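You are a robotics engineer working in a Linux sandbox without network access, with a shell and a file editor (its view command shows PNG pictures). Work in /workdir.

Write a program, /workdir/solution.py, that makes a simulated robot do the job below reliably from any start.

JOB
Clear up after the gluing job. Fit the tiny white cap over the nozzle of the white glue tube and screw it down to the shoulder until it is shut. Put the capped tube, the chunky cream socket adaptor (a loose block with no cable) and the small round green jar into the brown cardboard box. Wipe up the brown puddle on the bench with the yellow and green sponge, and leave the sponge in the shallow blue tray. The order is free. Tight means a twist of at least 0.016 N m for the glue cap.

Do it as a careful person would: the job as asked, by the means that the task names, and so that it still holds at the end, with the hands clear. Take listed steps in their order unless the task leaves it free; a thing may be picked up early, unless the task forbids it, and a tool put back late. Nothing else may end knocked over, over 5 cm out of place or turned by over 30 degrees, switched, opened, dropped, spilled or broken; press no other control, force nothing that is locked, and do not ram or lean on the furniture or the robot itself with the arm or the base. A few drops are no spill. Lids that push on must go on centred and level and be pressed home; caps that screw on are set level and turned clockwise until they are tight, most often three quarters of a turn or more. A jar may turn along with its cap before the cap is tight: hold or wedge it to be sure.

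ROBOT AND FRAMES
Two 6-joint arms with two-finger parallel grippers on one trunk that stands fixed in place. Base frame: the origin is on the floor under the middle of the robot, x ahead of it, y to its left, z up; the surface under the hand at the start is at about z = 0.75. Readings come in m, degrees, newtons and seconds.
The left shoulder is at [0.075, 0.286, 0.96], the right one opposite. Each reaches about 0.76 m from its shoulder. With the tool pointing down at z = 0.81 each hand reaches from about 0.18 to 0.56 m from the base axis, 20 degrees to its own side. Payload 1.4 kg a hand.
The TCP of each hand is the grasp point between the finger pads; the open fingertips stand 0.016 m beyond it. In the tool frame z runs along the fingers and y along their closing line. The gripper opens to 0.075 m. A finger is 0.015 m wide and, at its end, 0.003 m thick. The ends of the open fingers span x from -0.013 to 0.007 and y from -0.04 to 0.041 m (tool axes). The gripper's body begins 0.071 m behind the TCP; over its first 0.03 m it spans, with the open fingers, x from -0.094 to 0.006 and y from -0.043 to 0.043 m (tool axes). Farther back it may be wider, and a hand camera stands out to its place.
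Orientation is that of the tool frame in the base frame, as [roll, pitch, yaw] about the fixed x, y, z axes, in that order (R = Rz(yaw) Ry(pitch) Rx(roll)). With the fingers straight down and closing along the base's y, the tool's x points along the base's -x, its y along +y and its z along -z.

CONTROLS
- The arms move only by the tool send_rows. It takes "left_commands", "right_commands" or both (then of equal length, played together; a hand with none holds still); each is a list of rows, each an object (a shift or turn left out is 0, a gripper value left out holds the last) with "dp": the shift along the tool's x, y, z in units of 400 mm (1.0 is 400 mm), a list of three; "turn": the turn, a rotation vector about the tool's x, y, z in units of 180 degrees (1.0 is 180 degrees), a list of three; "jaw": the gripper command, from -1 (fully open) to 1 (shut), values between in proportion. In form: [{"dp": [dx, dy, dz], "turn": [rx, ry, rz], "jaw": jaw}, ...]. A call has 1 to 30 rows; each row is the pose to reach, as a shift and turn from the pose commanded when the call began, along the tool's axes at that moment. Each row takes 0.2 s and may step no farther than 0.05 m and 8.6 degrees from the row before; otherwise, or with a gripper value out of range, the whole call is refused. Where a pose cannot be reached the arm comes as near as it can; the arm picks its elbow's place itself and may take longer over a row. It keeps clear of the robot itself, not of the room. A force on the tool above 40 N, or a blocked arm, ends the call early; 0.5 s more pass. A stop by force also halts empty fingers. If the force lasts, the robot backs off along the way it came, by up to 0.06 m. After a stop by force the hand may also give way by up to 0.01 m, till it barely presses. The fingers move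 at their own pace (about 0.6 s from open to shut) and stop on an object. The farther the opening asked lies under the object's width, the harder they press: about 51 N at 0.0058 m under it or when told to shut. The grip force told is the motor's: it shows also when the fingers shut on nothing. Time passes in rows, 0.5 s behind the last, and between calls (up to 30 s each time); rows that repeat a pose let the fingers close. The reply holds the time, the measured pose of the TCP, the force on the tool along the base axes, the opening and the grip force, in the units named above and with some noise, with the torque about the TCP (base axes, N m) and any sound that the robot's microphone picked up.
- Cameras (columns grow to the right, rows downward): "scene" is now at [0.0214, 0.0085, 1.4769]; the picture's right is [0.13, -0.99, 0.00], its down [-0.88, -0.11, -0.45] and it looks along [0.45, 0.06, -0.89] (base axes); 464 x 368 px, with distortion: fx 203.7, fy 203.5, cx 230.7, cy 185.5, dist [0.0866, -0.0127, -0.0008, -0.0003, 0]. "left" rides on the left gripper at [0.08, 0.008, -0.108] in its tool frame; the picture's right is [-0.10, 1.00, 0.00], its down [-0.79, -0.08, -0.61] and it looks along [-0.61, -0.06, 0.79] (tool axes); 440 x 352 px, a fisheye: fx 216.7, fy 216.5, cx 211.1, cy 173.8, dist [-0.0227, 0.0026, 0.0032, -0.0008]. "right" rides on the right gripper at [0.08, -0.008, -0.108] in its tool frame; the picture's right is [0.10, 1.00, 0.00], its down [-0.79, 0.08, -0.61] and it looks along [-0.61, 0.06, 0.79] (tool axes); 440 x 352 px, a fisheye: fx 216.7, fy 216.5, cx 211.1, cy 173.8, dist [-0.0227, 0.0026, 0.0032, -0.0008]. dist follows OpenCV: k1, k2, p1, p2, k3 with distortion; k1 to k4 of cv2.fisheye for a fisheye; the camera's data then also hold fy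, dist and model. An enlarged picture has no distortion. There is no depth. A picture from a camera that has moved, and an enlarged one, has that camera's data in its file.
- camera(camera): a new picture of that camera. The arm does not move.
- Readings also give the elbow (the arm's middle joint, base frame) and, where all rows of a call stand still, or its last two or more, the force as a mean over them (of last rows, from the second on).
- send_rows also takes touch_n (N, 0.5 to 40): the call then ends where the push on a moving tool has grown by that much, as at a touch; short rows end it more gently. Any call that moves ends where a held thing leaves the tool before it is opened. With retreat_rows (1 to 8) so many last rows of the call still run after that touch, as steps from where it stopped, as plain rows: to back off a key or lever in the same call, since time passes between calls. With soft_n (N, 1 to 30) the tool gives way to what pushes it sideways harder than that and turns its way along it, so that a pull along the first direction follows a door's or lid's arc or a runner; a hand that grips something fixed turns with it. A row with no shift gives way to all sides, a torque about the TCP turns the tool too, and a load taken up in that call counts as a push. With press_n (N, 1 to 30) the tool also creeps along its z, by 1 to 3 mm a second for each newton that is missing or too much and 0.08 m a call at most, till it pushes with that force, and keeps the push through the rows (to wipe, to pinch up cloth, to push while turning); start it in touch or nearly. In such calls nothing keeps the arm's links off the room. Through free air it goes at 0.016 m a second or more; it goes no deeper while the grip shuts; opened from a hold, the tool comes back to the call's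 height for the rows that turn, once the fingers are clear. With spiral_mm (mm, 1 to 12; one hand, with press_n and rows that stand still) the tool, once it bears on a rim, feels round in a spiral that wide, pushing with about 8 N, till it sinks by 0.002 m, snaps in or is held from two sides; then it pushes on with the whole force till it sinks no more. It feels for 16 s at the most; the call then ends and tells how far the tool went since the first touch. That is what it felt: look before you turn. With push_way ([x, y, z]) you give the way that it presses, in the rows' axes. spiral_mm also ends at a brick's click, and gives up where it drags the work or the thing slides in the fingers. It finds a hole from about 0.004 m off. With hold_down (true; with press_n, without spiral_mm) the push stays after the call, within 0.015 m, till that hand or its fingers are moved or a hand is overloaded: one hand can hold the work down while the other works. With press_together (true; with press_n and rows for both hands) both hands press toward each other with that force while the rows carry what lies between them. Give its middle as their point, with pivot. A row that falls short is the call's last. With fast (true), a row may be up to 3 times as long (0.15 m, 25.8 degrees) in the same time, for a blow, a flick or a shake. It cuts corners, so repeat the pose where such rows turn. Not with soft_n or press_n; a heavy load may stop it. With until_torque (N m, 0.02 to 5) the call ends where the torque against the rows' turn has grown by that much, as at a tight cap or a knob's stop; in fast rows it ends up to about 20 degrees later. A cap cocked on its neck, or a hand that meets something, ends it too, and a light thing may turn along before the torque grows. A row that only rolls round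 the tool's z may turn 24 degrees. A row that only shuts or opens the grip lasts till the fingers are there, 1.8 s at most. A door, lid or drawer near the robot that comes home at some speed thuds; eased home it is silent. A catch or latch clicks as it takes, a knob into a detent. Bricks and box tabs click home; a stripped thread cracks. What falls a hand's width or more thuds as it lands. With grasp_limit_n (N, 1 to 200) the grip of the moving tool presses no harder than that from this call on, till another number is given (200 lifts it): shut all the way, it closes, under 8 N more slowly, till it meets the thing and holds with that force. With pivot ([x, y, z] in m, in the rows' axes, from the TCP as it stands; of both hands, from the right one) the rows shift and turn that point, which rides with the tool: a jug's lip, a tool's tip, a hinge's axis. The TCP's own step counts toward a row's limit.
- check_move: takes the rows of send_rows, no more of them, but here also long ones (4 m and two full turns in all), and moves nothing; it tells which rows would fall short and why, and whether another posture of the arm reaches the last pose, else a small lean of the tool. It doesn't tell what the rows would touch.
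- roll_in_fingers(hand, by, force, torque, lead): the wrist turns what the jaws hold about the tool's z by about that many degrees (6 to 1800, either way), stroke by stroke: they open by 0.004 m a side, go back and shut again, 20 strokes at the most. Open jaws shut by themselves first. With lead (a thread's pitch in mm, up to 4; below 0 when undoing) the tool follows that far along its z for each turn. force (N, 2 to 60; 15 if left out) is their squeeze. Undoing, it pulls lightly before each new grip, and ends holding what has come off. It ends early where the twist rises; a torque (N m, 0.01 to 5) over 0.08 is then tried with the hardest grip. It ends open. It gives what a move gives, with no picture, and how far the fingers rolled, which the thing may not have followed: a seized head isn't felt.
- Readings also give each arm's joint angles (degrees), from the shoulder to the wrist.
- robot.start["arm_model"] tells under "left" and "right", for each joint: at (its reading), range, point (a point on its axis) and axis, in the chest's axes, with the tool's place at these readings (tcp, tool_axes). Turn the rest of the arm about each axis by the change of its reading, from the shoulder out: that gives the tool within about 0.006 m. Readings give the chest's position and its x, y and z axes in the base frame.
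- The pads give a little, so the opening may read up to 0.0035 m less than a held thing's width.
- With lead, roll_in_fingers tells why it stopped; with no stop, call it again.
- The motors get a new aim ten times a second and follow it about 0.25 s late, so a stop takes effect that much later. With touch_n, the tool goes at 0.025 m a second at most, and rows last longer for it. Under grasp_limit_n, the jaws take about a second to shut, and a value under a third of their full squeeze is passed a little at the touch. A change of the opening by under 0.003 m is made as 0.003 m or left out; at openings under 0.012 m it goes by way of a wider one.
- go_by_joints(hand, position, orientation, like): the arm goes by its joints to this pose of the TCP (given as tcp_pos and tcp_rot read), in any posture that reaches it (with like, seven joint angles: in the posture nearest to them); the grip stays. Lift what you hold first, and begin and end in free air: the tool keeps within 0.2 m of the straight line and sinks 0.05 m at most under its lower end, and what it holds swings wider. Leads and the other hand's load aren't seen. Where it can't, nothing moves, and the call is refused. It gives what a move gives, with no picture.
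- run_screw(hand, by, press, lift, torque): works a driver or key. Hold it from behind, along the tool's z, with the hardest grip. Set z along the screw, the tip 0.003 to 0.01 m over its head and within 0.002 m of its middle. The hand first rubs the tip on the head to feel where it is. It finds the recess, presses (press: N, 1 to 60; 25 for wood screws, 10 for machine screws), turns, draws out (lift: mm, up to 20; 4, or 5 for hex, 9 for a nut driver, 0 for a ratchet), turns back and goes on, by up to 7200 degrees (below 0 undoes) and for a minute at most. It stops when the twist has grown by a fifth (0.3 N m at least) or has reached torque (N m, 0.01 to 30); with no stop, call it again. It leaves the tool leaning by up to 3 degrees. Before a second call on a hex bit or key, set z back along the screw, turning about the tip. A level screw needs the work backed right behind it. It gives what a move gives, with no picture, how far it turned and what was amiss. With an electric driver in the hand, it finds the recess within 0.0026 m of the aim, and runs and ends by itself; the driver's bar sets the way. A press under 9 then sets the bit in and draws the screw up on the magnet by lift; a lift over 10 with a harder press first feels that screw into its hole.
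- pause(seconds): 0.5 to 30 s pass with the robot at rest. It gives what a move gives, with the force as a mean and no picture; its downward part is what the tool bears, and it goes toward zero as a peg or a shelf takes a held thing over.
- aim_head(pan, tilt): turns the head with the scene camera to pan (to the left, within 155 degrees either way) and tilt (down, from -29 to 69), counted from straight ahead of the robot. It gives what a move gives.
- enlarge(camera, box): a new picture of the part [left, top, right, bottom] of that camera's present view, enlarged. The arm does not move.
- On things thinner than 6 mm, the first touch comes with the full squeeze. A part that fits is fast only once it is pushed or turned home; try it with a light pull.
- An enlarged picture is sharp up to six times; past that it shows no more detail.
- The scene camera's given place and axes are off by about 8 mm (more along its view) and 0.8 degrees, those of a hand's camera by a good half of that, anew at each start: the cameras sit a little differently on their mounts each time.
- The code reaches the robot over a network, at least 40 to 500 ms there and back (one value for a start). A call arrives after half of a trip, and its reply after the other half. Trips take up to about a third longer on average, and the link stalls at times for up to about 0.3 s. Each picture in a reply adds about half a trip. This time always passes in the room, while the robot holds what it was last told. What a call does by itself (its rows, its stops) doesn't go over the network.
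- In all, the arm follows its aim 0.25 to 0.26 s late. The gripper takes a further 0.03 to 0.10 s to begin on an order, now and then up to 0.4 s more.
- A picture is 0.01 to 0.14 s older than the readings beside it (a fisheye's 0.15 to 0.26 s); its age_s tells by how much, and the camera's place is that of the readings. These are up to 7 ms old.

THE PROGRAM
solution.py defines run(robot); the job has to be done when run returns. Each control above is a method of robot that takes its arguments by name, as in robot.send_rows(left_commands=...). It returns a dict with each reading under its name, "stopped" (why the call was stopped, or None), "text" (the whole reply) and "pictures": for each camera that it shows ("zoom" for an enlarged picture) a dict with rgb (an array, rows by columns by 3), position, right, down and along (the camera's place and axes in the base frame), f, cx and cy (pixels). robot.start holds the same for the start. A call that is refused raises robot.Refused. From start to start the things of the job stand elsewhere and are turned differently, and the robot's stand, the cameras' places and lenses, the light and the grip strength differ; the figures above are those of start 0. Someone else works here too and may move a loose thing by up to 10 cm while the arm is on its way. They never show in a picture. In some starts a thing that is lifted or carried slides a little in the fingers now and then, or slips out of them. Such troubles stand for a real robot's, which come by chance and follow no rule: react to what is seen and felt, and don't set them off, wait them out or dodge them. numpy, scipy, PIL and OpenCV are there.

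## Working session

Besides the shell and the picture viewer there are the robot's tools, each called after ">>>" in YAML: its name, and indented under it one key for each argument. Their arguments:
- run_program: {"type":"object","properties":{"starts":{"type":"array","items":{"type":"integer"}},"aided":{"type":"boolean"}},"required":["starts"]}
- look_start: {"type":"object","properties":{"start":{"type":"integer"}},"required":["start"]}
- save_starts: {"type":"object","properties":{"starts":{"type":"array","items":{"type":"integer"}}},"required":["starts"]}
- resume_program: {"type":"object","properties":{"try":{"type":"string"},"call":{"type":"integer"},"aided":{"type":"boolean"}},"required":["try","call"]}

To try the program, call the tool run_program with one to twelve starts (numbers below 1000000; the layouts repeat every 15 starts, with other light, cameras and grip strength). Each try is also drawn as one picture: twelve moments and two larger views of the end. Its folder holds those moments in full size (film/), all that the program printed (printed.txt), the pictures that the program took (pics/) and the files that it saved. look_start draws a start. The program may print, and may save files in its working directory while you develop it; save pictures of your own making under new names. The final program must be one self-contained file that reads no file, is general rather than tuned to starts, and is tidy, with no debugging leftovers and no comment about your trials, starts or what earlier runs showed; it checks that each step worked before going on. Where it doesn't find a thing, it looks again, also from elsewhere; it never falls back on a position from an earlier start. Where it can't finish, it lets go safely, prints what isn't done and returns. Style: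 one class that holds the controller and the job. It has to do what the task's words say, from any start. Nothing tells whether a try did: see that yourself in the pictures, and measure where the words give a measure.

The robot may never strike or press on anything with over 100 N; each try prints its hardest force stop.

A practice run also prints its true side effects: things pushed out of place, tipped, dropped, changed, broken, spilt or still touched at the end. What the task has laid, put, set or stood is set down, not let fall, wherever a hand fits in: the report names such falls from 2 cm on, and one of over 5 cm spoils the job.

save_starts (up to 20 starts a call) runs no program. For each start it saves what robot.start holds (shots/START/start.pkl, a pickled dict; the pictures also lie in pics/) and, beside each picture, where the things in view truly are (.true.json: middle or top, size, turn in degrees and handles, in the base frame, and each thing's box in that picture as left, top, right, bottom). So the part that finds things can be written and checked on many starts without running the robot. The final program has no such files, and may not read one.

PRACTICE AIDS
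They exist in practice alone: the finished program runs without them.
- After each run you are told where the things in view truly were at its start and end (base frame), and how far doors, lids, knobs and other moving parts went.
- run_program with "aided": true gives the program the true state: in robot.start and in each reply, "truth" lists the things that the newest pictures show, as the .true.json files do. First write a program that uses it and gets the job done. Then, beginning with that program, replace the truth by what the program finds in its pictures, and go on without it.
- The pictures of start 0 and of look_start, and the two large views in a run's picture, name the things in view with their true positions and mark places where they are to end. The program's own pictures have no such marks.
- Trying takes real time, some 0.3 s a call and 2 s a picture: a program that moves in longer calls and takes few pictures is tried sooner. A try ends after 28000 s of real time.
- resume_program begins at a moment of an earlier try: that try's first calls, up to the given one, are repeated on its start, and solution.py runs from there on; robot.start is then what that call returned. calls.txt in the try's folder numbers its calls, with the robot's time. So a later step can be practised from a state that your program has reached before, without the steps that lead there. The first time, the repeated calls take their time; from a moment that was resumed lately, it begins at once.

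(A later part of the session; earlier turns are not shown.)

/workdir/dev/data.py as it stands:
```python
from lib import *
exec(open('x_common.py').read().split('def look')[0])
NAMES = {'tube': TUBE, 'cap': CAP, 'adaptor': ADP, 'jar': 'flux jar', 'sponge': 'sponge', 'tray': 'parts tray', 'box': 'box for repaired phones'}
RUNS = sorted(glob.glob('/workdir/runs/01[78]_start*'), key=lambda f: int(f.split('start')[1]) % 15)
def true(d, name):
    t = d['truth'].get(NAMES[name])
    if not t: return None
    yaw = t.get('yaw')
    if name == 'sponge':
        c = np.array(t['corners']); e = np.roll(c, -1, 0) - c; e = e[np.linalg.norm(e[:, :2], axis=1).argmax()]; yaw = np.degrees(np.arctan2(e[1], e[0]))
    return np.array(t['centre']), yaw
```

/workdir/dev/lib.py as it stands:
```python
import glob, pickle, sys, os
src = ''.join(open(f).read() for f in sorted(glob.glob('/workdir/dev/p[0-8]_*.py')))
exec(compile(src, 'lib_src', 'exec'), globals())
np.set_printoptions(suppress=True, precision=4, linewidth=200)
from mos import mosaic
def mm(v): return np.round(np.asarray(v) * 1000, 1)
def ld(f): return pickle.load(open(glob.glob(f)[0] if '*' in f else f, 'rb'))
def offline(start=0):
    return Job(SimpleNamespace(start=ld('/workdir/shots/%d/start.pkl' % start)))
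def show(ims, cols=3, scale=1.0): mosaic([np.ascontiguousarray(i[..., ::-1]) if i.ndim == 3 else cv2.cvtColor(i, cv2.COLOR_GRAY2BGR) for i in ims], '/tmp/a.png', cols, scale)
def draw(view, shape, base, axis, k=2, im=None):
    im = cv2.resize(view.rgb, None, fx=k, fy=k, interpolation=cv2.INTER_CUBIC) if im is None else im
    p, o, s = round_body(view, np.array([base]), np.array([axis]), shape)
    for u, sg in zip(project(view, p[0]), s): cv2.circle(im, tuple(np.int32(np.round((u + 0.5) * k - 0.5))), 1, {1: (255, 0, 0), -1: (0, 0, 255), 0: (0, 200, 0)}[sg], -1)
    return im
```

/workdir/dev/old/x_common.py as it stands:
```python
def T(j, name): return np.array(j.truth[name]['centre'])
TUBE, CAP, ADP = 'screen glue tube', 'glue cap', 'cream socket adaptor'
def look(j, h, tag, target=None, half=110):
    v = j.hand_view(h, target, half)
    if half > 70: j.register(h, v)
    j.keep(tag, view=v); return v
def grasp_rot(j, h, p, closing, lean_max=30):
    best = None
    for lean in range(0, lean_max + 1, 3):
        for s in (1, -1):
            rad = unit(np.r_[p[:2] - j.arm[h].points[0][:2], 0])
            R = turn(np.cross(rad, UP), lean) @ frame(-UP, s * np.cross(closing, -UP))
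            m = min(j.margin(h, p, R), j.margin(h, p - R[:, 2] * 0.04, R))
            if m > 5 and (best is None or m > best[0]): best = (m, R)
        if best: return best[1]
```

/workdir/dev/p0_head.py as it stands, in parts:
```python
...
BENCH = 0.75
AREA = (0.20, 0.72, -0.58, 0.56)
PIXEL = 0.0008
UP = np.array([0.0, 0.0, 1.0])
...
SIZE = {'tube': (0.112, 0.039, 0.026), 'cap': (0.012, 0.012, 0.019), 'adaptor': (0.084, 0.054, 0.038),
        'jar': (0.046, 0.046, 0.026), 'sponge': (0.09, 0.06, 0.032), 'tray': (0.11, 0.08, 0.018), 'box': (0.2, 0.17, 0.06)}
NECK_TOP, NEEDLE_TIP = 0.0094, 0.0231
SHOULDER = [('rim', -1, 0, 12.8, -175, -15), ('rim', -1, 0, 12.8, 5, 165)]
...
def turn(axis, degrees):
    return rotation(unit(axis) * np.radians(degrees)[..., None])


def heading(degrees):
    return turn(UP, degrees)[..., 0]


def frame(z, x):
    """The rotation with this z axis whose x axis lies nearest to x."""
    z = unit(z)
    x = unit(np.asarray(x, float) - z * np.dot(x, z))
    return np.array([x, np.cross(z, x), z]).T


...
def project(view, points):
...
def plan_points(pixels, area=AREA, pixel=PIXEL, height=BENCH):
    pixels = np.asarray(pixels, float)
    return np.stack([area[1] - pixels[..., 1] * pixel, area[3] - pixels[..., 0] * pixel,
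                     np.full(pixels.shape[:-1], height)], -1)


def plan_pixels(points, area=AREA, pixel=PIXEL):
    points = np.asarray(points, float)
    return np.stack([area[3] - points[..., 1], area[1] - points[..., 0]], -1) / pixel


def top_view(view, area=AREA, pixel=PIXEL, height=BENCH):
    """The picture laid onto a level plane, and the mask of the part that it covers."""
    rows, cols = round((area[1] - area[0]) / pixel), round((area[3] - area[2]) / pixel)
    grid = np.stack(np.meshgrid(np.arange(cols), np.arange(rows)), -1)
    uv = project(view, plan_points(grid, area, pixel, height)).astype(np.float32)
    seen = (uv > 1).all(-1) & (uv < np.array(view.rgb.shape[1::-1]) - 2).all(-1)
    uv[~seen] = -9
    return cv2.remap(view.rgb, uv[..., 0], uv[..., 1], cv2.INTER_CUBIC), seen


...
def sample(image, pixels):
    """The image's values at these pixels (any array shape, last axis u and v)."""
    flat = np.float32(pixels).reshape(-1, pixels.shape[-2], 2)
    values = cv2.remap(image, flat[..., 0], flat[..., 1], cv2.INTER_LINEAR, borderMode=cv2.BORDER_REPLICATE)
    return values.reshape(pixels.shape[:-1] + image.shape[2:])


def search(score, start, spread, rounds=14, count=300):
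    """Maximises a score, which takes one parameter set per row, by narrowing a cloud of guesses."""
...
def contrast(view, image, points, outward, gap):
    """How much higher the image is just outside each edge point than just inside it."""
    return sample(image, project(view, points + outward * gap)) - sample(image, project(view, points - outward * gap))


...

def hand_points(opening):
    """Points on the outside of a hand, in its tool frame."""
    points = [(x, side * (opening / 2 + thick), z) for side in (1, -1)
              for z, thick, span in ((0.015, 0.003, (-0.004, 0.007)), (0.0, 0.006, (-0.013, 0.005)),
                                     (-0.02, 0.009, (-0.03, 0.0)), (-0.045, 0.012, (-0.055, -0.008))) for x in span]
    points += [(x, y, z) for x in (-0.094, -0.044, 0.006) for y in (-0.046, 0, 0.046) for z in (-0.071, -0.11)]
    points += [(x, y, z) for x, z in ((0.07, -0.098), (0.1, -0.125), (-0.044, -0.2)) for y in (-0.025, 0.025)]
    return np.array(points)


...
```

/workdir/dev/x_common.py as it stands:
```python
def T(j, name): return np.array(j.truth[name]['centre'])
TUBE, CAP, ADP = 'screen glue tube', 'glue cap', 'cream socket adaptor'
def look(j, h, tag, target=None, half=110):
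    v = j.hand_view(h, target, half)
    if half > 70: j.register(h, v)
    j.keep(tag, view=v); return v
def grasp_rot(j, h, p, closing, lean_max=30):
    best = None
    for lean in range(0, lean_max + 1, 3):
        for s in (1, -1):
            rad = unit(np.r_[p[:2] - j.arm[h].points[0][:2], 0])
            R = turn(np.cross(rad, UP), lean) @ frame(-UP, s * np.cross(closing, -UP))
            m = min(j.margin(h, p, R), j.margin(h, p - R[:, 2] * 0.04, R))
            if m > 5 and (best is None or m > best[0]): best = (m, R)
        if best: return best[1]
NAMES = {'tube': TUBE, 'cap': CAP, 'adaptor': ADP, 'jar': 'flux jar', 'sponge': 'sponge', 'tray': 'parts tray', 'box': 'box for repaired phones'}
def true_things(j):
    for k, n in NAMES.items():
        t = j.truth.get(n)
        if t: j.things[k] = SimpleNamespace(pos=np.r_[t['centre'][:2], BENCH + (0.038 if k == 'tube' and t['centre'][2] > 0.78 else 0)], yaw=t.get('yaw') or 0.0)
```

```bash
cd /workdir/dev; ls ../runs/007_start0 ../runs/010_start0 | head -60; cat > t1.py <<'E'
from data import *
ims=[]
for r in (RUNS[0], RUNS[9], RUNS[4]):
    s = ld(r + '/k*_survey.pkl'); c, _ = true(s, 'adaptor')
    A = (c[0]-0.06, c[0]+0.06, c[1]-0.13, c[1]+0.07)
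    ims.append(top_view(s['tiles'][2], A, 0.0004, 0.788)[0])
    ims.append(top_view(ld(r + '/k*_tube.pkl')['view'], A, 0.0004, 0.788)[0])
    ims.append(top_view(ld(r + '/k*_cap.pkl')['view'], A, 0.0004, 0.788)[0])
show(ims, 3, 1)
E
python3 t1.py
```

```text
../runs/007_start0:
calls.txt
cp029.pkl
film
film.png
k009_r.pkl
k010_rcap.pkl
k012_r.pkl
k023_rg.pkl
k028_r.pkl
k032_l.pkl
k039_lg.pkl
k050_lg.pkl
k065_lg.pkl
k077_lg.pkl
k088_lg.pkl
k099_lg.pkl
pics
printed.txt
solution.py

../runs/010_start0:
calls.txt
cp060.pkl
film
film.png
k032_l.pkl
k039_lg.pkl
k041_lp.pkl
k043_r.pkl
k044_rcap.pkl
k048_rcap.pkl
k050_rcapg.pkl
k052_rcapg.pkl
k055_r.pkl
k056_rm.pkl
k057_lm.pkl
pics
printed.txt
solution.py
```

View /tmp/a.png

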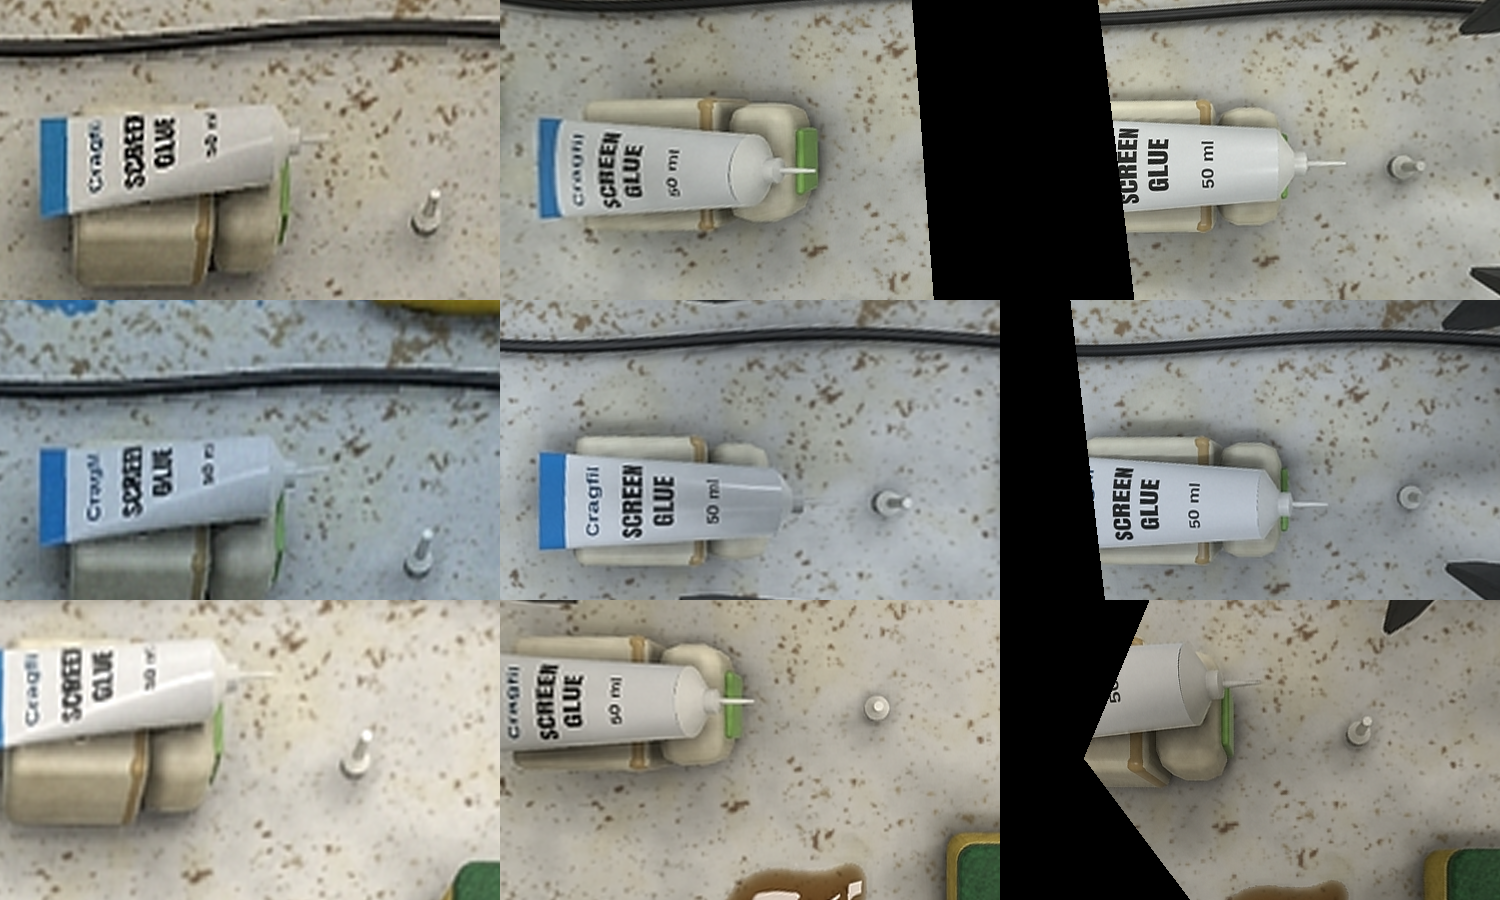

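```bash
cd /workdir/dev; cat > t1.py <<'E'
from data import *
def tones(view):
    im = np.log(np.float32(view.rgb) + 8); L = im.mean(-1); lo, hi = np.percentile(L, (75, 95))
    im = im - np.median(im[(L >= lo) & (L <= hi)], 0)
    return np.dstack([im[..., 0] - im[..., 1], im[..., 1] - im[..., 2], im.mean(-1)])
ims=[]
def add(v, c, z=0.788):
    A = (c[0]-0.06, c[0]+0.06, c[1]-0.13, c[1]+0.07)
    t = top_view(SimpleNamespace(**{**vars(v), 'rgb': tones(v)}), A, 0.0005, z)[0]
    ims.append(top_view(v, A, 0.0005, z)[0])
    ims.append(np.uint8(np.clip(128 + 600 * (t[..., 0]), 0, 255)))
    ims.append(np.uint8(np.clip(128 + 600 * (t[..., 1]), 0, 255)))
    ims.append(np.uint8(np.clip(190 + 200 * (t[..., 2] + 1.0 * (t[..., 0] + t[..., 1])), 0, 255)))
for r in (RUNS[0], RUNS[9]):
    s = ld(r + '/k*_survey.pkl'); c, _ = true(s, 'adaptor')
    add(s['tiles'][2], c); add(ld(r + '/k*_tube.pkl')['view'], c)
for f in ('k028_r', 'k032_l'):
    d = ld('/workdir/runs/007_start0/%s.pkl' % f); add(d['view'], true(d, 'adaptor')[0])
show(ims, 4, 1)
E
python3 t1.py
```

```text
(no output)
```

View /tmp/a.png

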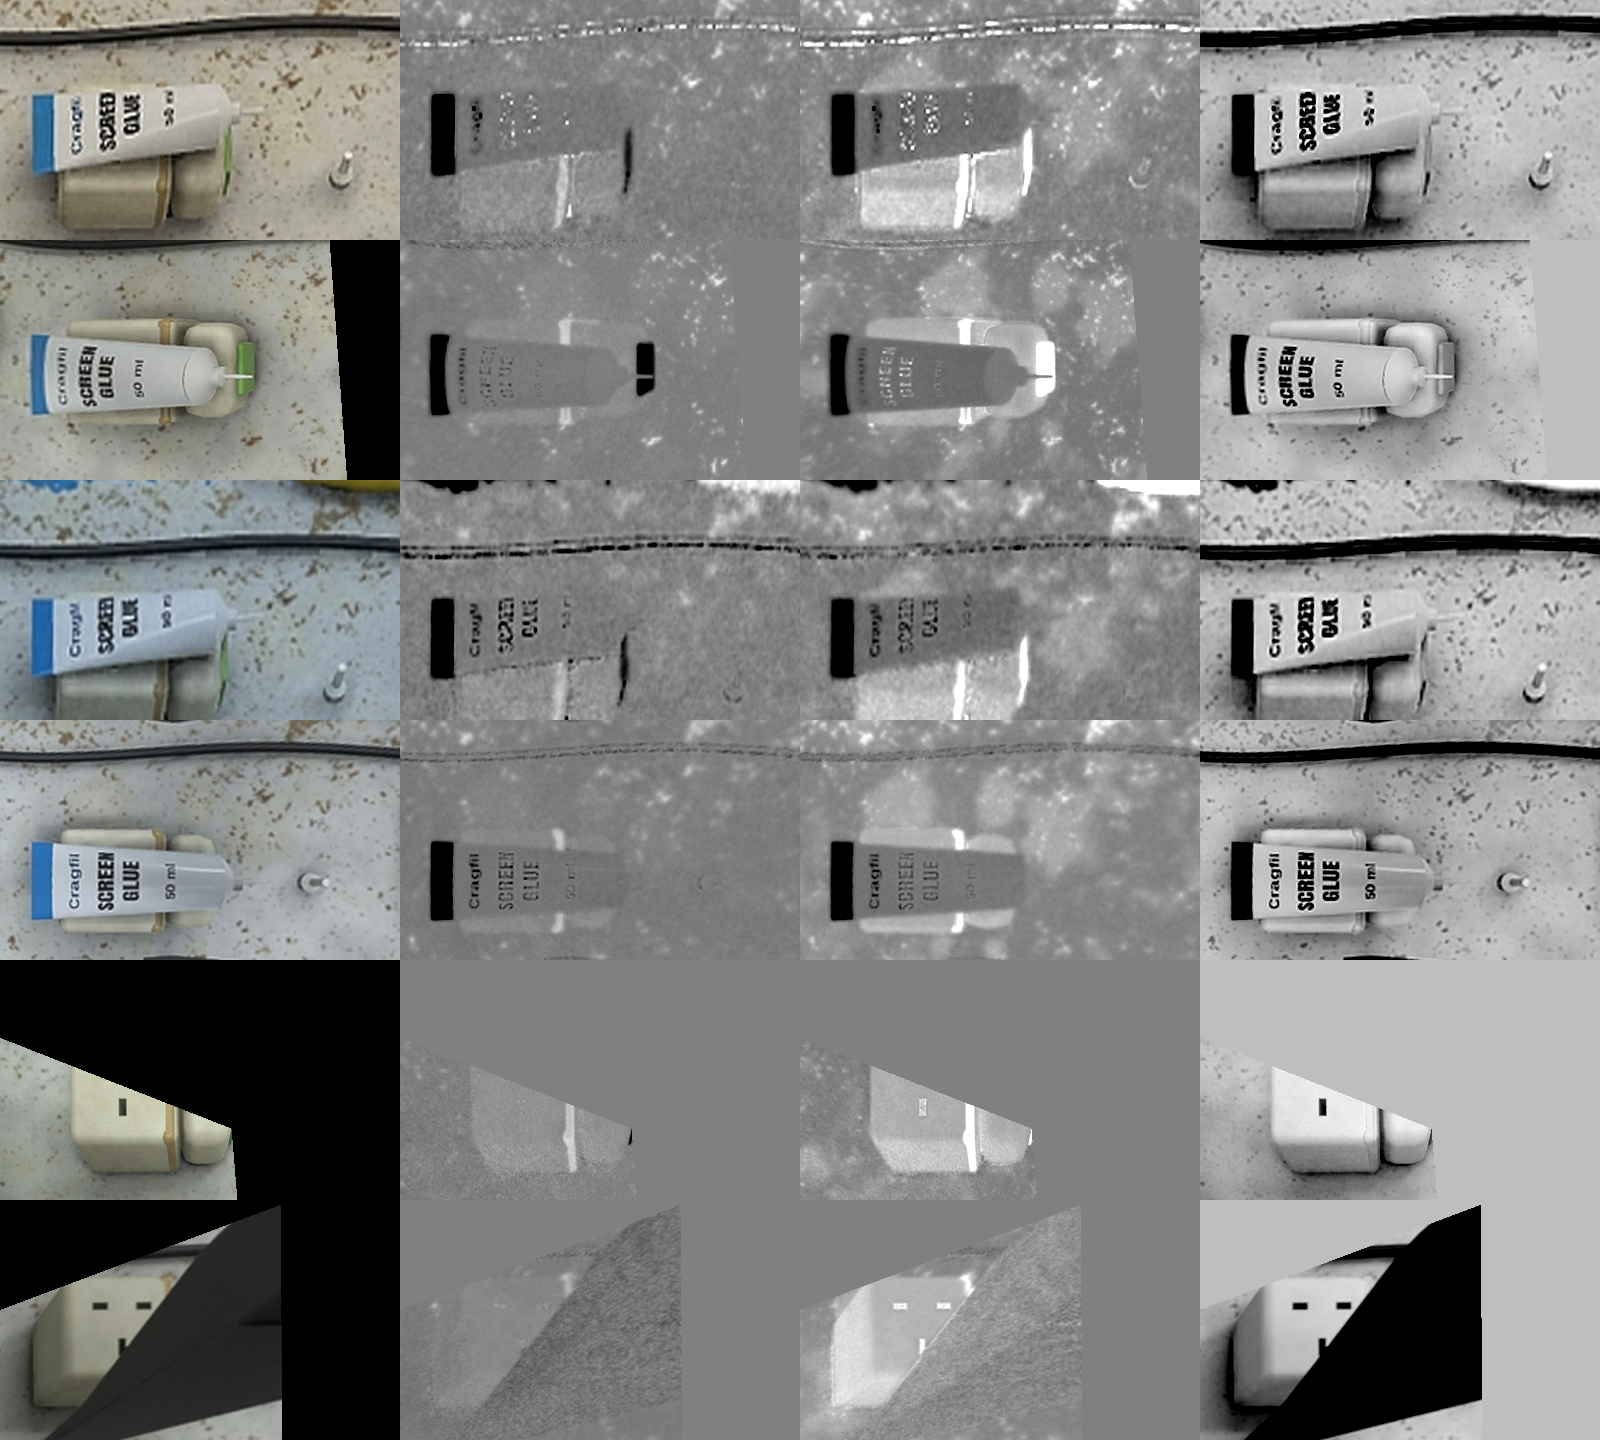

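```bash
cd /workdir/dev; python3 - <<'E'
s = open('p0_head.py').read()
s = s.replace('''NECK_TOP, NEEDLE_TIP''', '''# Log colours against the bench's white (red less green, green less blue, brightness), and how far each may stray.
COLOURS = {'green': ((-0.65, 0.8, -0.5), (0.33, 0.38, 0.7)), 'moss': ((-0.48, 0.31, -0.95), (0.24, 0.2, 0.6)),
           'blue': ((-0.44, -0.37, -0.7), (0.24, 0.19, 0.9)), 'azure': ((-0.8, -0.4, -0.6), (0.45, 0.22, 0.7)),
           'card': ((0.19, 0.34, -0.75), (0.11, 0.17, 0.9)), 'cream': ((0.035, 0.14, -0.3), (0.06, 0.08, 0.8)),
           'tan': ((0.14, 0.36, -0.45), (0.1, 0.17, 0.6)), 'black': ((0, 0, -2.2), (1, 1, 1.5)),
           'brown': ((0.38, 0.68, -1.0), (0.22, 0.36, 0.7))}
# Each thing's coloured parts, in millimetres: middle along and across, length, width (0: round), foot and top.
PARTS = {'jar': [('green', 0, 0, 45, 0, 0, 26)], 'sponge': [('moss', 0, 0, 90, 60, 24, 32)],
         'tray': [('blue', 0, 0, 110, 80, 0, 18)], 'box': [('card', 0, 0, 200, 170, 0, 60)],
         'tube': [('azure', -38, 0, 10.5, 39, 2, 3), ('black', -5.5, 0, 9, 27, 12, 12), ('black', 5.5, 0, 9, 19, 16, 16)],
         'adaptor': [('cream', 0, 0, 82, 52, 2, 36), ('tan', 7, 0, 4, 52, 36, 38)]}
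NECK_TOP, NEEDLE_TIP''')
s = s.replace('''def top_view(view, area=AREA, pixel=PIXEL, height=BENCH):
    """The picture laid onto a level plane, and the mask of the part that it covers."""''', '''def top_view(view, area=AREA, pixel=PIXEL, height=BENCH, image=None):
    """The picture (or an image made from it) laid onto a level plane, and the mask of the part that it covers."""''')
s = s.replace("return cv2.remap(view.rgb, uv[..., 0], uv[..., 1], cv2.INTER_CUBIC), seen", "return cv2.remap(view.rgb if image is None else image, uv[..., 0], uv[..., 1], cv2.INTER_CUBIC), seen")
s = s.replace('''def hand_points(opening):''', '''def overhead(image, pos):
    """A top view of the bench, made from pictures taken at one place, as the picture of a camera there."""
    focal, middle = (pos[2] - BENCH) / PIXEL, plan_pixels(pos)
    return SimpleNamespace(rgb=image, pos=pos, rot=frame(-UP, (0, -1, 0)), model=None, dist=np.zeros(4),
                           lens=np.array([[focal, 0, middle[0]], [0, focal, middle[1]], [0, 0, 1]]))


def tones(view):
    image = np.log(np.float32(view.rgb) + 8)
    light = image.mean(-1)
    low, high = np.percentile(light, (75, 95))
    image -= np.median(image[(light >= low) & (light <= high)], 0)
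    return np.dstack([image[..., 0] - image[..., 1], image[..., 1] - image[..., 2], image.mean(-1)])


def likeness(view, colour):
    """How like this colour each pixel is, from 0 to 1."""
    middle, stray = np.float32(COLOURS[colour])
    return 1 / (1 + (((cv2.GaussianBlur(tones(view), (0, 0), 0.7) - middle) / stray) ** 2).sum(-1) ** 3)


def blurred(view, image, pos, size):
    return cv2.GaussianBlur(image, (0, 0), size * view.lens[0, 0] / ((pos - view.pos) @ view.rot[:, 2]))


def outline(part):
    """Points round a part's top, in its thing's frame, and their outward directions."""
    x, y, length, width, _, top = np.array(part[1:]) / 1000
    if not width:
        outward = heading(np.arange(0, 360, 10))
        return (x, y, top) + outward * length / 2, outward
    count = round(20 * length / (length + width))
    outward = np.repeat(heading(np.arange(0, 360, 90)), [20 - count, count] * 2, 0)
    along = np.concatenate([np.linspace(-0.85, 0.85, n + 2)[1:-1] * (n + 1) / n for n in [20 - count, count] * 2])
    return (x, y, top) + (outward + along[:, None] * np.cross(UP, outward)) * (length / 2, width / 2, 0), outward


def fit_thing(view, name, pos, yaw, spread, lift=0.0):
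    """Lays a thing's coloured parts onto the picture, near a guess. Returns it, with the match (up to 1)."""
    parts = [(*outline(part), (part[6] - part[5]) / 1000, min(part[3], part[4] or part[3]) / 2000, likeness(view, part[0]))
             for part in PARTS[name]]

    def score(changes):
        total, rot = 0.0, np.swapaxes(turn(UP, yaw + changes[:, 3]), 1, 2)
        for (points, outward, height, half, _), image in zip(parts, images):
            points, outward = (pos + changes[:, None, :3] * (1, 1, lift > 0)) + points @ rot, outward @ rot
            points[..., 2] -= height * (((view.pos - points) * outward).sum(-1) > 0)
            inside, outside = points - outward * min(gap, half), points + outward * gap
            total = total + (sample(image, project(view, inside)) - sample(image, project(view, outside))).mean(-1)
        return total / len(parts)

    change, reach = np.zeros(4), np.array([spread, spread, lift + 1e-6, 12.0])
    for gap, count in ((0.006, 600), (0.002, 200)):
        images = [blurred(view, part[4], pos, min(gap, part[3]) / 2) for part in parts]
        change, match = search(score, change, reach, 8, count)
        reach = np.minimum(reach, (0.003, 0.003, 0.004, 4))
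    return SimpleNamespace(pos=pos + change[:3] * (1, 1, lift > 0), yaw=yaw + change[3], match=match)


def scan(view, name, height=BENCH, count=3):
    """Rough places and turns at which the picture looks like a thing, anywhere on the bench."""
    pixel, yaws, total = 0.003, np.arange(0, 360 if len(PARTS[name]) > 1 else 180, 10), 0.0
    half = int(np.hypot(*SIZE[name][:2]) / 2 / pixel) + 6
    grid = np.stack(np.meshgrid(*[np.arange(half, -half - 1, -1) * pixel] * 2, [0], indexing='ij'), -1)[:, :, 0]
    for colour, *sizes in PARTS[name]:
        x, y, length, width, foot, top = np.array(sizes) / 1000
        image = cv2.GaussianBlur(likeness(view, colour), (0, 0), 1.5)
        layer, scores = top_view(view, pixel=pixel, height=height + (foot + top) / 2, image=image)[0], []
        for yaw in yaws:
            beyond = (np.abs((grid @ turn(UP, yaw))[..., :2] - (x, y)) - (length / 2, (width or length) / 2)).max(-1)
            inside = np.clip(0.5 - beyond / pixel, 0, 1)
            around = (beyond < 0.012) * (1 - inside)
            scores.append(cv2.filter2D(layer, -1, np.float32(inside / inside.sum() - around / around.sum())))
        total = total + np.array(scores)
    best, found = total.max(0), []
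    for _ in range(count):
        row, col = np.unravel_index(best.argmax(), best.shape)
        found.append((plan_points((col, row), pixel=pixel, height=height), float(yaws[total[:, row, col].argmax()])))
        cv2.circle(best, (int(col), int(row)), 10, -1.0, -1)
    return found


def hand_points(opening):''')
open('p0_head.py', 'w').write(s)
E
cat >> data.py <<'E'
def plan_of(s): return overhead(s['plan'], s['head'].pos)
def drawthing(view, name, t, im=None, k=1):
    im = cv2.resize(view.rgb, None, fx=k, fy=k, interpolation=cv2.INTER_CUBIC) if im is None else im
    for part in PARTS[name]:
        p, o = outline(part); R = turn(UP, t.yaw); p, o = t.pos + p @ R.T, o @ R.T
        p[:, 2] -= (part[6] - part[5]) / 1000 * (((view.pos - p) * o).sum(-1) > 0)
        for u in project(view, p): cv2.circle(im, tuple(np.int32(np.round((u + .5) * k - .5))), 1, (255, 0, 0), -1)
    return im
E
cat > t1.py <<'E'
from data import *
import time
for r in RUNS:
    s = ld(r + '/k*_survey.pkl'); v = plan_of(s); out = []; t0 = time.time()
    for name in PARTS:
        c, yaw = true(s, name); z = BENCH + (0.038 if name == 'tube' else 0)
        fits = sorted([fit_thing(v, name, p, y, 0.008) for p, y in scan(v, name, z)], key=lambda t: -t.match)
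        t = fits[0]; other = max([f.match for f in fits if np.linalg.norm(f.pos - t.pos) > 0.02] + [0])
        out.append('%s %3.0f %3.0f %3.0f q%.2f/%.2f' % (name[:3], *mm(t.pos - c)[:2], 0 if name == 'jar' else (t.yaw - yaw + 90) % 180 - 90, t.match, other))
    print(r[-2:], ' | '.join(out), '%.0fs' % (time.time() - t0))
E
python3 t1.py
```

```text
15 jar  -9  -2   0 q0.50/0.00 | spo  -2  -5   1 q0.73/0.00 | tra  -2  -5   1 q0.74/0.27 | box -10  -4   0 q0.50/0.44 | tub  -8   5   1 q0.61/0.13 | ada -43  -2  -8 q0.29/0.20 4s
t1 jar  15   0   0 q0.49/0.00 | spo  13  -1  -0 q0.86/0.00 | tra  12  -1  -0 q0.66/0.27 | box  31  -9  89 q0.41/0.41 | tub  13   6   0 q0.45/0.16 | ada  55 348  20 q0.39/0.28 4s
17 jar   3  10   0 q0.50/0.18 | spo   6  -4   1 q0.74/0.00 | tra  10  -1   0 q0.73/0.19 | box -20  27 -90 q0.42/0.37 | tub 165 -270   6 q0.18/0.13 | ada  57 466 -83 q0.37/0.28 4s
18 jar  -1  -4   0 q0.49/0.00 | spo   3   1   0 q0.88/0.00 | tra   2  -2  -0 q0.60/0.29 | box   6 -10  -0 q0.44/0.41 | tub  -1   6   1 q0.51/0.13 | ada -36  -2  -7 q0.30/0.24 4s
19 jar  20  25   0 q0.49/0.18 | spo  18  24   0 q0.91/0.00 | tra  18  27   1 q0.46/0.27 | box  21  29  -0 q0.79/0.45 | tub  18  32   0 q0.44/0.26 | ada  42 319  14 q0.35/0.28 4s
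20 jar   6  21   0 q0.50/0.00 | spo   4  20   0 q0.90/0.00 | tra   3  21   0 q0.61/0.28 | box   8  26   0 q0.69/0.41 | tub   4  28   0 q0.61/0.15 | ada -30  19  -7 q0.33/0.22 4s
21 jar  -2   1   0 q0.49/0.00 | spo  -5   7  -1 q0.89/0.00 | tra  -4   4  -1 q0.60/0.00 | box   4   1  -1 q0.55/0.43 | tub  -4   9   0 q0.58/0.12 | ada -38   2  -9 q0.29/0.27 4s
22 jar  -3 -12   0 q0.49/0.00 | spo  -1  -6   0 q0.79/0.00 | tra  -2 -10  -1 q0.53/0.27 | box  21 -17  89 q0.47/0.40 | tub  -4  -3   0 q0.43/0.14 | ada -37 -10  -8 q0.32/0.29 4s
23 jar -11   7   0 q0.49/0.00 | spo -12   8   0 q0.88/0.00 | tra -15   7  -1 q0.47/0.24 | box  -7  10  -0 q0.61/0.34 | tub -12  15   0 q0.41/0.17 | ada -45   8 -13 q0.27/0.17 4s
t9 jar -21  -3   0 q0.49/0.18 | spo -18   2   1 q0.70/0.00 | tra -21   0  -0 q0.58/0.20 | box  -4  12  90 q0.43/0.41 | tub -21   7   1 q0.48/0.13 | ada -82 -475   4 q0.30/0.27 4s
25 jar   3   3   0 q0.49/0.00 | spo  11   5   0 q0.79/0.00 | tra  10   5  -0 q0.67/0.25 | box   4  -2   1 q0.44/0.40 | tub   4  11   2 q0.43/0.14 | ada  12 344   6 q0.30/0.28 4s
26 jar  -8   4   0 q0.50/0.00 | spo  -3   5   0 q0.90/0.00 | tra  -4   7   1 q0.62/0.00 | box   0 -16 -90 q0.42/0.38 | tub  -8  13   1 q0.59/0.14 | ada -40   4  -8 q0.27/0.16 4s
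12 jar   2 -11   0 q0.50/0.00 | spo  -4 -13  -1 q0.84/0.00 | tra  -2 -15  -1 q0.74/0.00 | box   4  -9  -1 q0.78/0.38 | tub  -1  -4  -0 q0.58/0.18 | ada -32 -11 -12 q0.30/0.18 4s
28 jar -22   1   0 q0.50/0.00 | spo -21   5  -1 q0.91/0.00 | tra -22   6  -0 q0.63/0.00 | box  -6  -1  -1 q0.39/0.34 | tub -22  10   0 q0.48/0.16 | ada -52   2  -7 q0.30/0.20 4s
29 jar   0  16   0 q0.49/0.00 | spo   1  21  -0 q0.79/0.00 | tra   2  22   0 q0.44/0.25 | box   3  13  -0 q0.44/0.41 | tub  -0  24   1 q0.42/0.12 | ada -51 -456   4 q0.26/0.24 4s
```

```bash
cd /workdir/dev; cat > t2.py <<'E'
from data import *
ims=[]
for r in (RUNS[2],):
    s = ld(r + '/k*_survey.pkl'); v = plan_of(s)
    ims.append(v.rgb[100:560])
    for c in ('green', 'card', 'blue', 'azure', 'cream', 'tan', 'black'): ims.append(np.uint8(255 * likeness(v, c))[100:560])
show(ims, 2, 0.55)
T = tones(v)
for p in ((250, 700),(215,600),(220,580), (380, 260), (260,260), (450,300), (330,150)): print(p, T[p])
E
python3 t2.py
```

```text
(250, 700) [-0.0953 -0.0812 -0.2266]
(215, 600) [-0.1065  0.1427 -0.1227]
(220, 580) [-0.004   0.0821  0.1768]
(380, 260) [ 0.186   0.3371 -0.4583]
(260, 260) [ 0.1974  0.2914 -0.6588]
(450, 300) [ 0.1446  0.2705 -0.8701]
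(330, 150) [ 0.2251  0.361  -0.7385]
```

View /tmp/a.png

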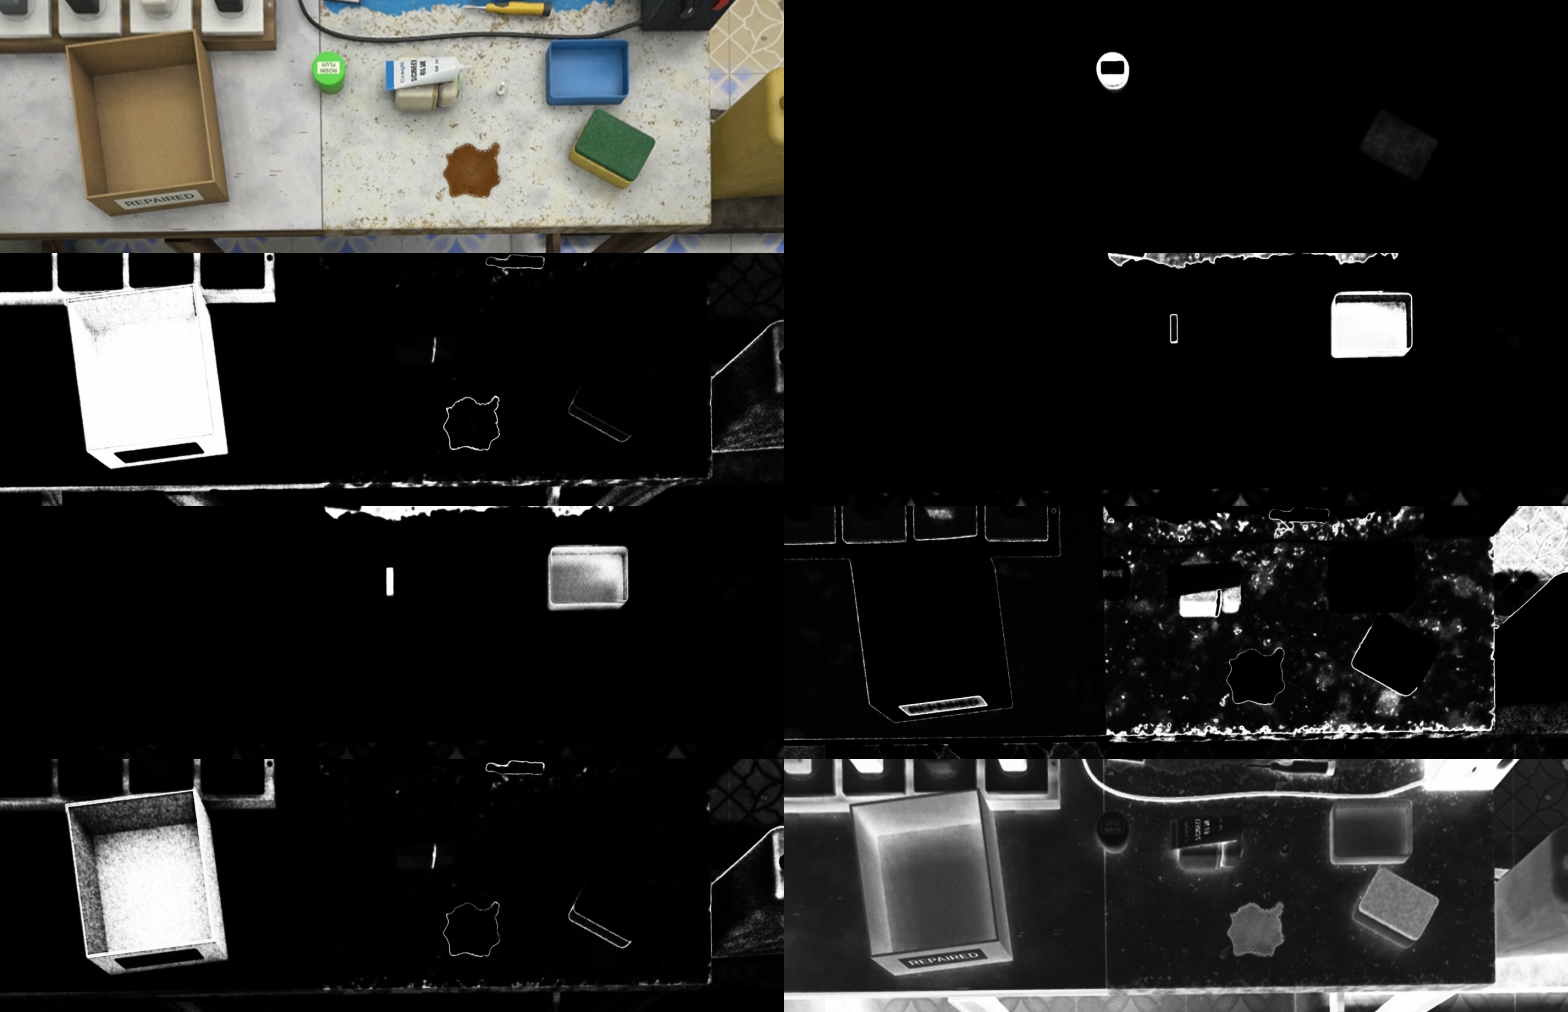

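```bash
cd /workdir/dev; sed -i "s/'black': ((0, 0, -2.2), (1, 1, 1.5))/'black': ((0, 0, -2.2), (1, 1, 1.7))/; s/'blue': ((-0.44, -0.37, -0.7), (0.24, 0.19, 0.9))/'blue': ((-0.52, -0.38, -0.8), (0.33, 0.21, 1.0))/" p0_head.py; cat > t2.py <<'E'
from data import *
def dims(views, name, k, t0):
    part = PARTS[name][k]; ims = [blurred(v, likeness(v, part[0]), t0.pos, 0.001) for v in views]
    def sc(q):
        out = []
        for c in q:
            p, o = outline((part[0], part[1], part[2], c[3], c[4] if part[4] else 0, 0, c[6])); R = turn(UP, t0.yaw + c[2]); p, o = t0.pos + np.r_[c[:2], 0] / 1000 + p @ R.T, o @ R.T
            s = 0
            for v, im in zip(views, ims):
                pp = p.copy(); pp[:, 2] -= (c[6] - c[5]) / 1000 * (((v.pos - p) * o).sum(-1) > 0)
                s -= contrast(v, im, pp[None], o[None], 0.002).mean()
            out.append(s / len(views))
        return np.array(out)
    return search(sc, np.r_[0, 0, 0, part[3:]], [4, 4, 2, 5, 5, 5, 5], 12, 200)
for name in ('jar', 'sponge', 'tray'):
    for r in RUNS[:15:3]:
        s = ld(r + '/k*_survey.pkl'); v = plan_of(s); h = ld(r + '/k*_%s.pkl' % name)['view']
        t = fit_thing(v, name, *scan(v, name)[0], 0.008)
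        q, m = dims([v, h], name, 0, t); print(name, q.round(1), round(m, 2))
for r in RUNS[:15:2]:
    s = ld(r + '/k*_survey.pkl'); v = plan_of(s); c, yaw = true(s, 'box'); cj = true(s, 'jar')[0]
    t = fit_thing(v, 'jar', *scan(v, 'jar')[0], 0.008)
    t = SimpleNamespace(pos=np.r_[(c + t.pos - cj)[:2], BENCH], yaw=yaw)
    q, m = dims([v], 'box', 0, t); print('box', q.round(1), round(m, 2))
E
python3 t2.py
```

```text
jar [ 1.6  0.7  0.1 45.4  6.8 14.3 23.7] 0.85
jar [ 2.   0.8  0.5 44.9  4.2 14.8 23.8] 0.82
jar [ 1.1  0.4  3.6 44.9 12.4 15.4 24.9] 0.86
jar [ 1.4  0.1  1.6 43.5  7.9 15.1 24.6] 0.81
jar [ 0.6 -0.  -5.5 45.5  2.8 15.8 25.3] 0.82
sponge [-1.6  0.1 -0.2 94.5 64.5 29.6 30.5] 0.92
sponge [-0.4  0.2 -0.2 92.9 62.6 28.9 29.5] 0.92
sponge [-1.1  0.8  0.1 91.1 61.8 28.6 31.4] 0.92
sponge [-0.5  0.5  0.1 92.  62.2 29.1 30. ] 0.92
sponge [-0.8  0.9 -0.  94.  63.5 29.4 30.5] 0.9
tray [ -0.6   0.2  -0.4 109.   80.2   1.5  18.7] 0.82
tray [ -0.7   1.5   0.1 106.2  78.1   1.   19.2] 0.83
tray [ -1.1   0.2  -0.5 106.7  76.8   0.7  20.7] 0.79
tray [ -1.2   1.9   0.  105.3  77.3   0.8  19.6] 0.8
tray [ -0.3   0.4  -0.1 108.7  79.9   1.   18.6] 0.84
box [ -0.8  -1.1   0.7 192.8 167.9  -6.8  59.2] 0.72
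box [-11.1  -0.7   0.3 209.9 172.8  21.6  69.2] 0.79
box [ -4.4  -0.1  -0.  198.4 170.   10.9  68.4] 0.83
box [  2.9  -2.4  -1.  196.4 164.6   4.2  65.2] 0.77
box [  2.5  -2.8  -0.4 196.3 177.6  20.6  62.1] 0.78
box [ -3.   -4.3   1.2 198.7 169.5   7.4  59.3] 0.82
box [  0.6   1.2  -0.7 195.8 166.6  -2.7  65.9] 0.79
box [  2.4  -3.6   0.2 199.9 175.   15.9  57.1] 0.8
```

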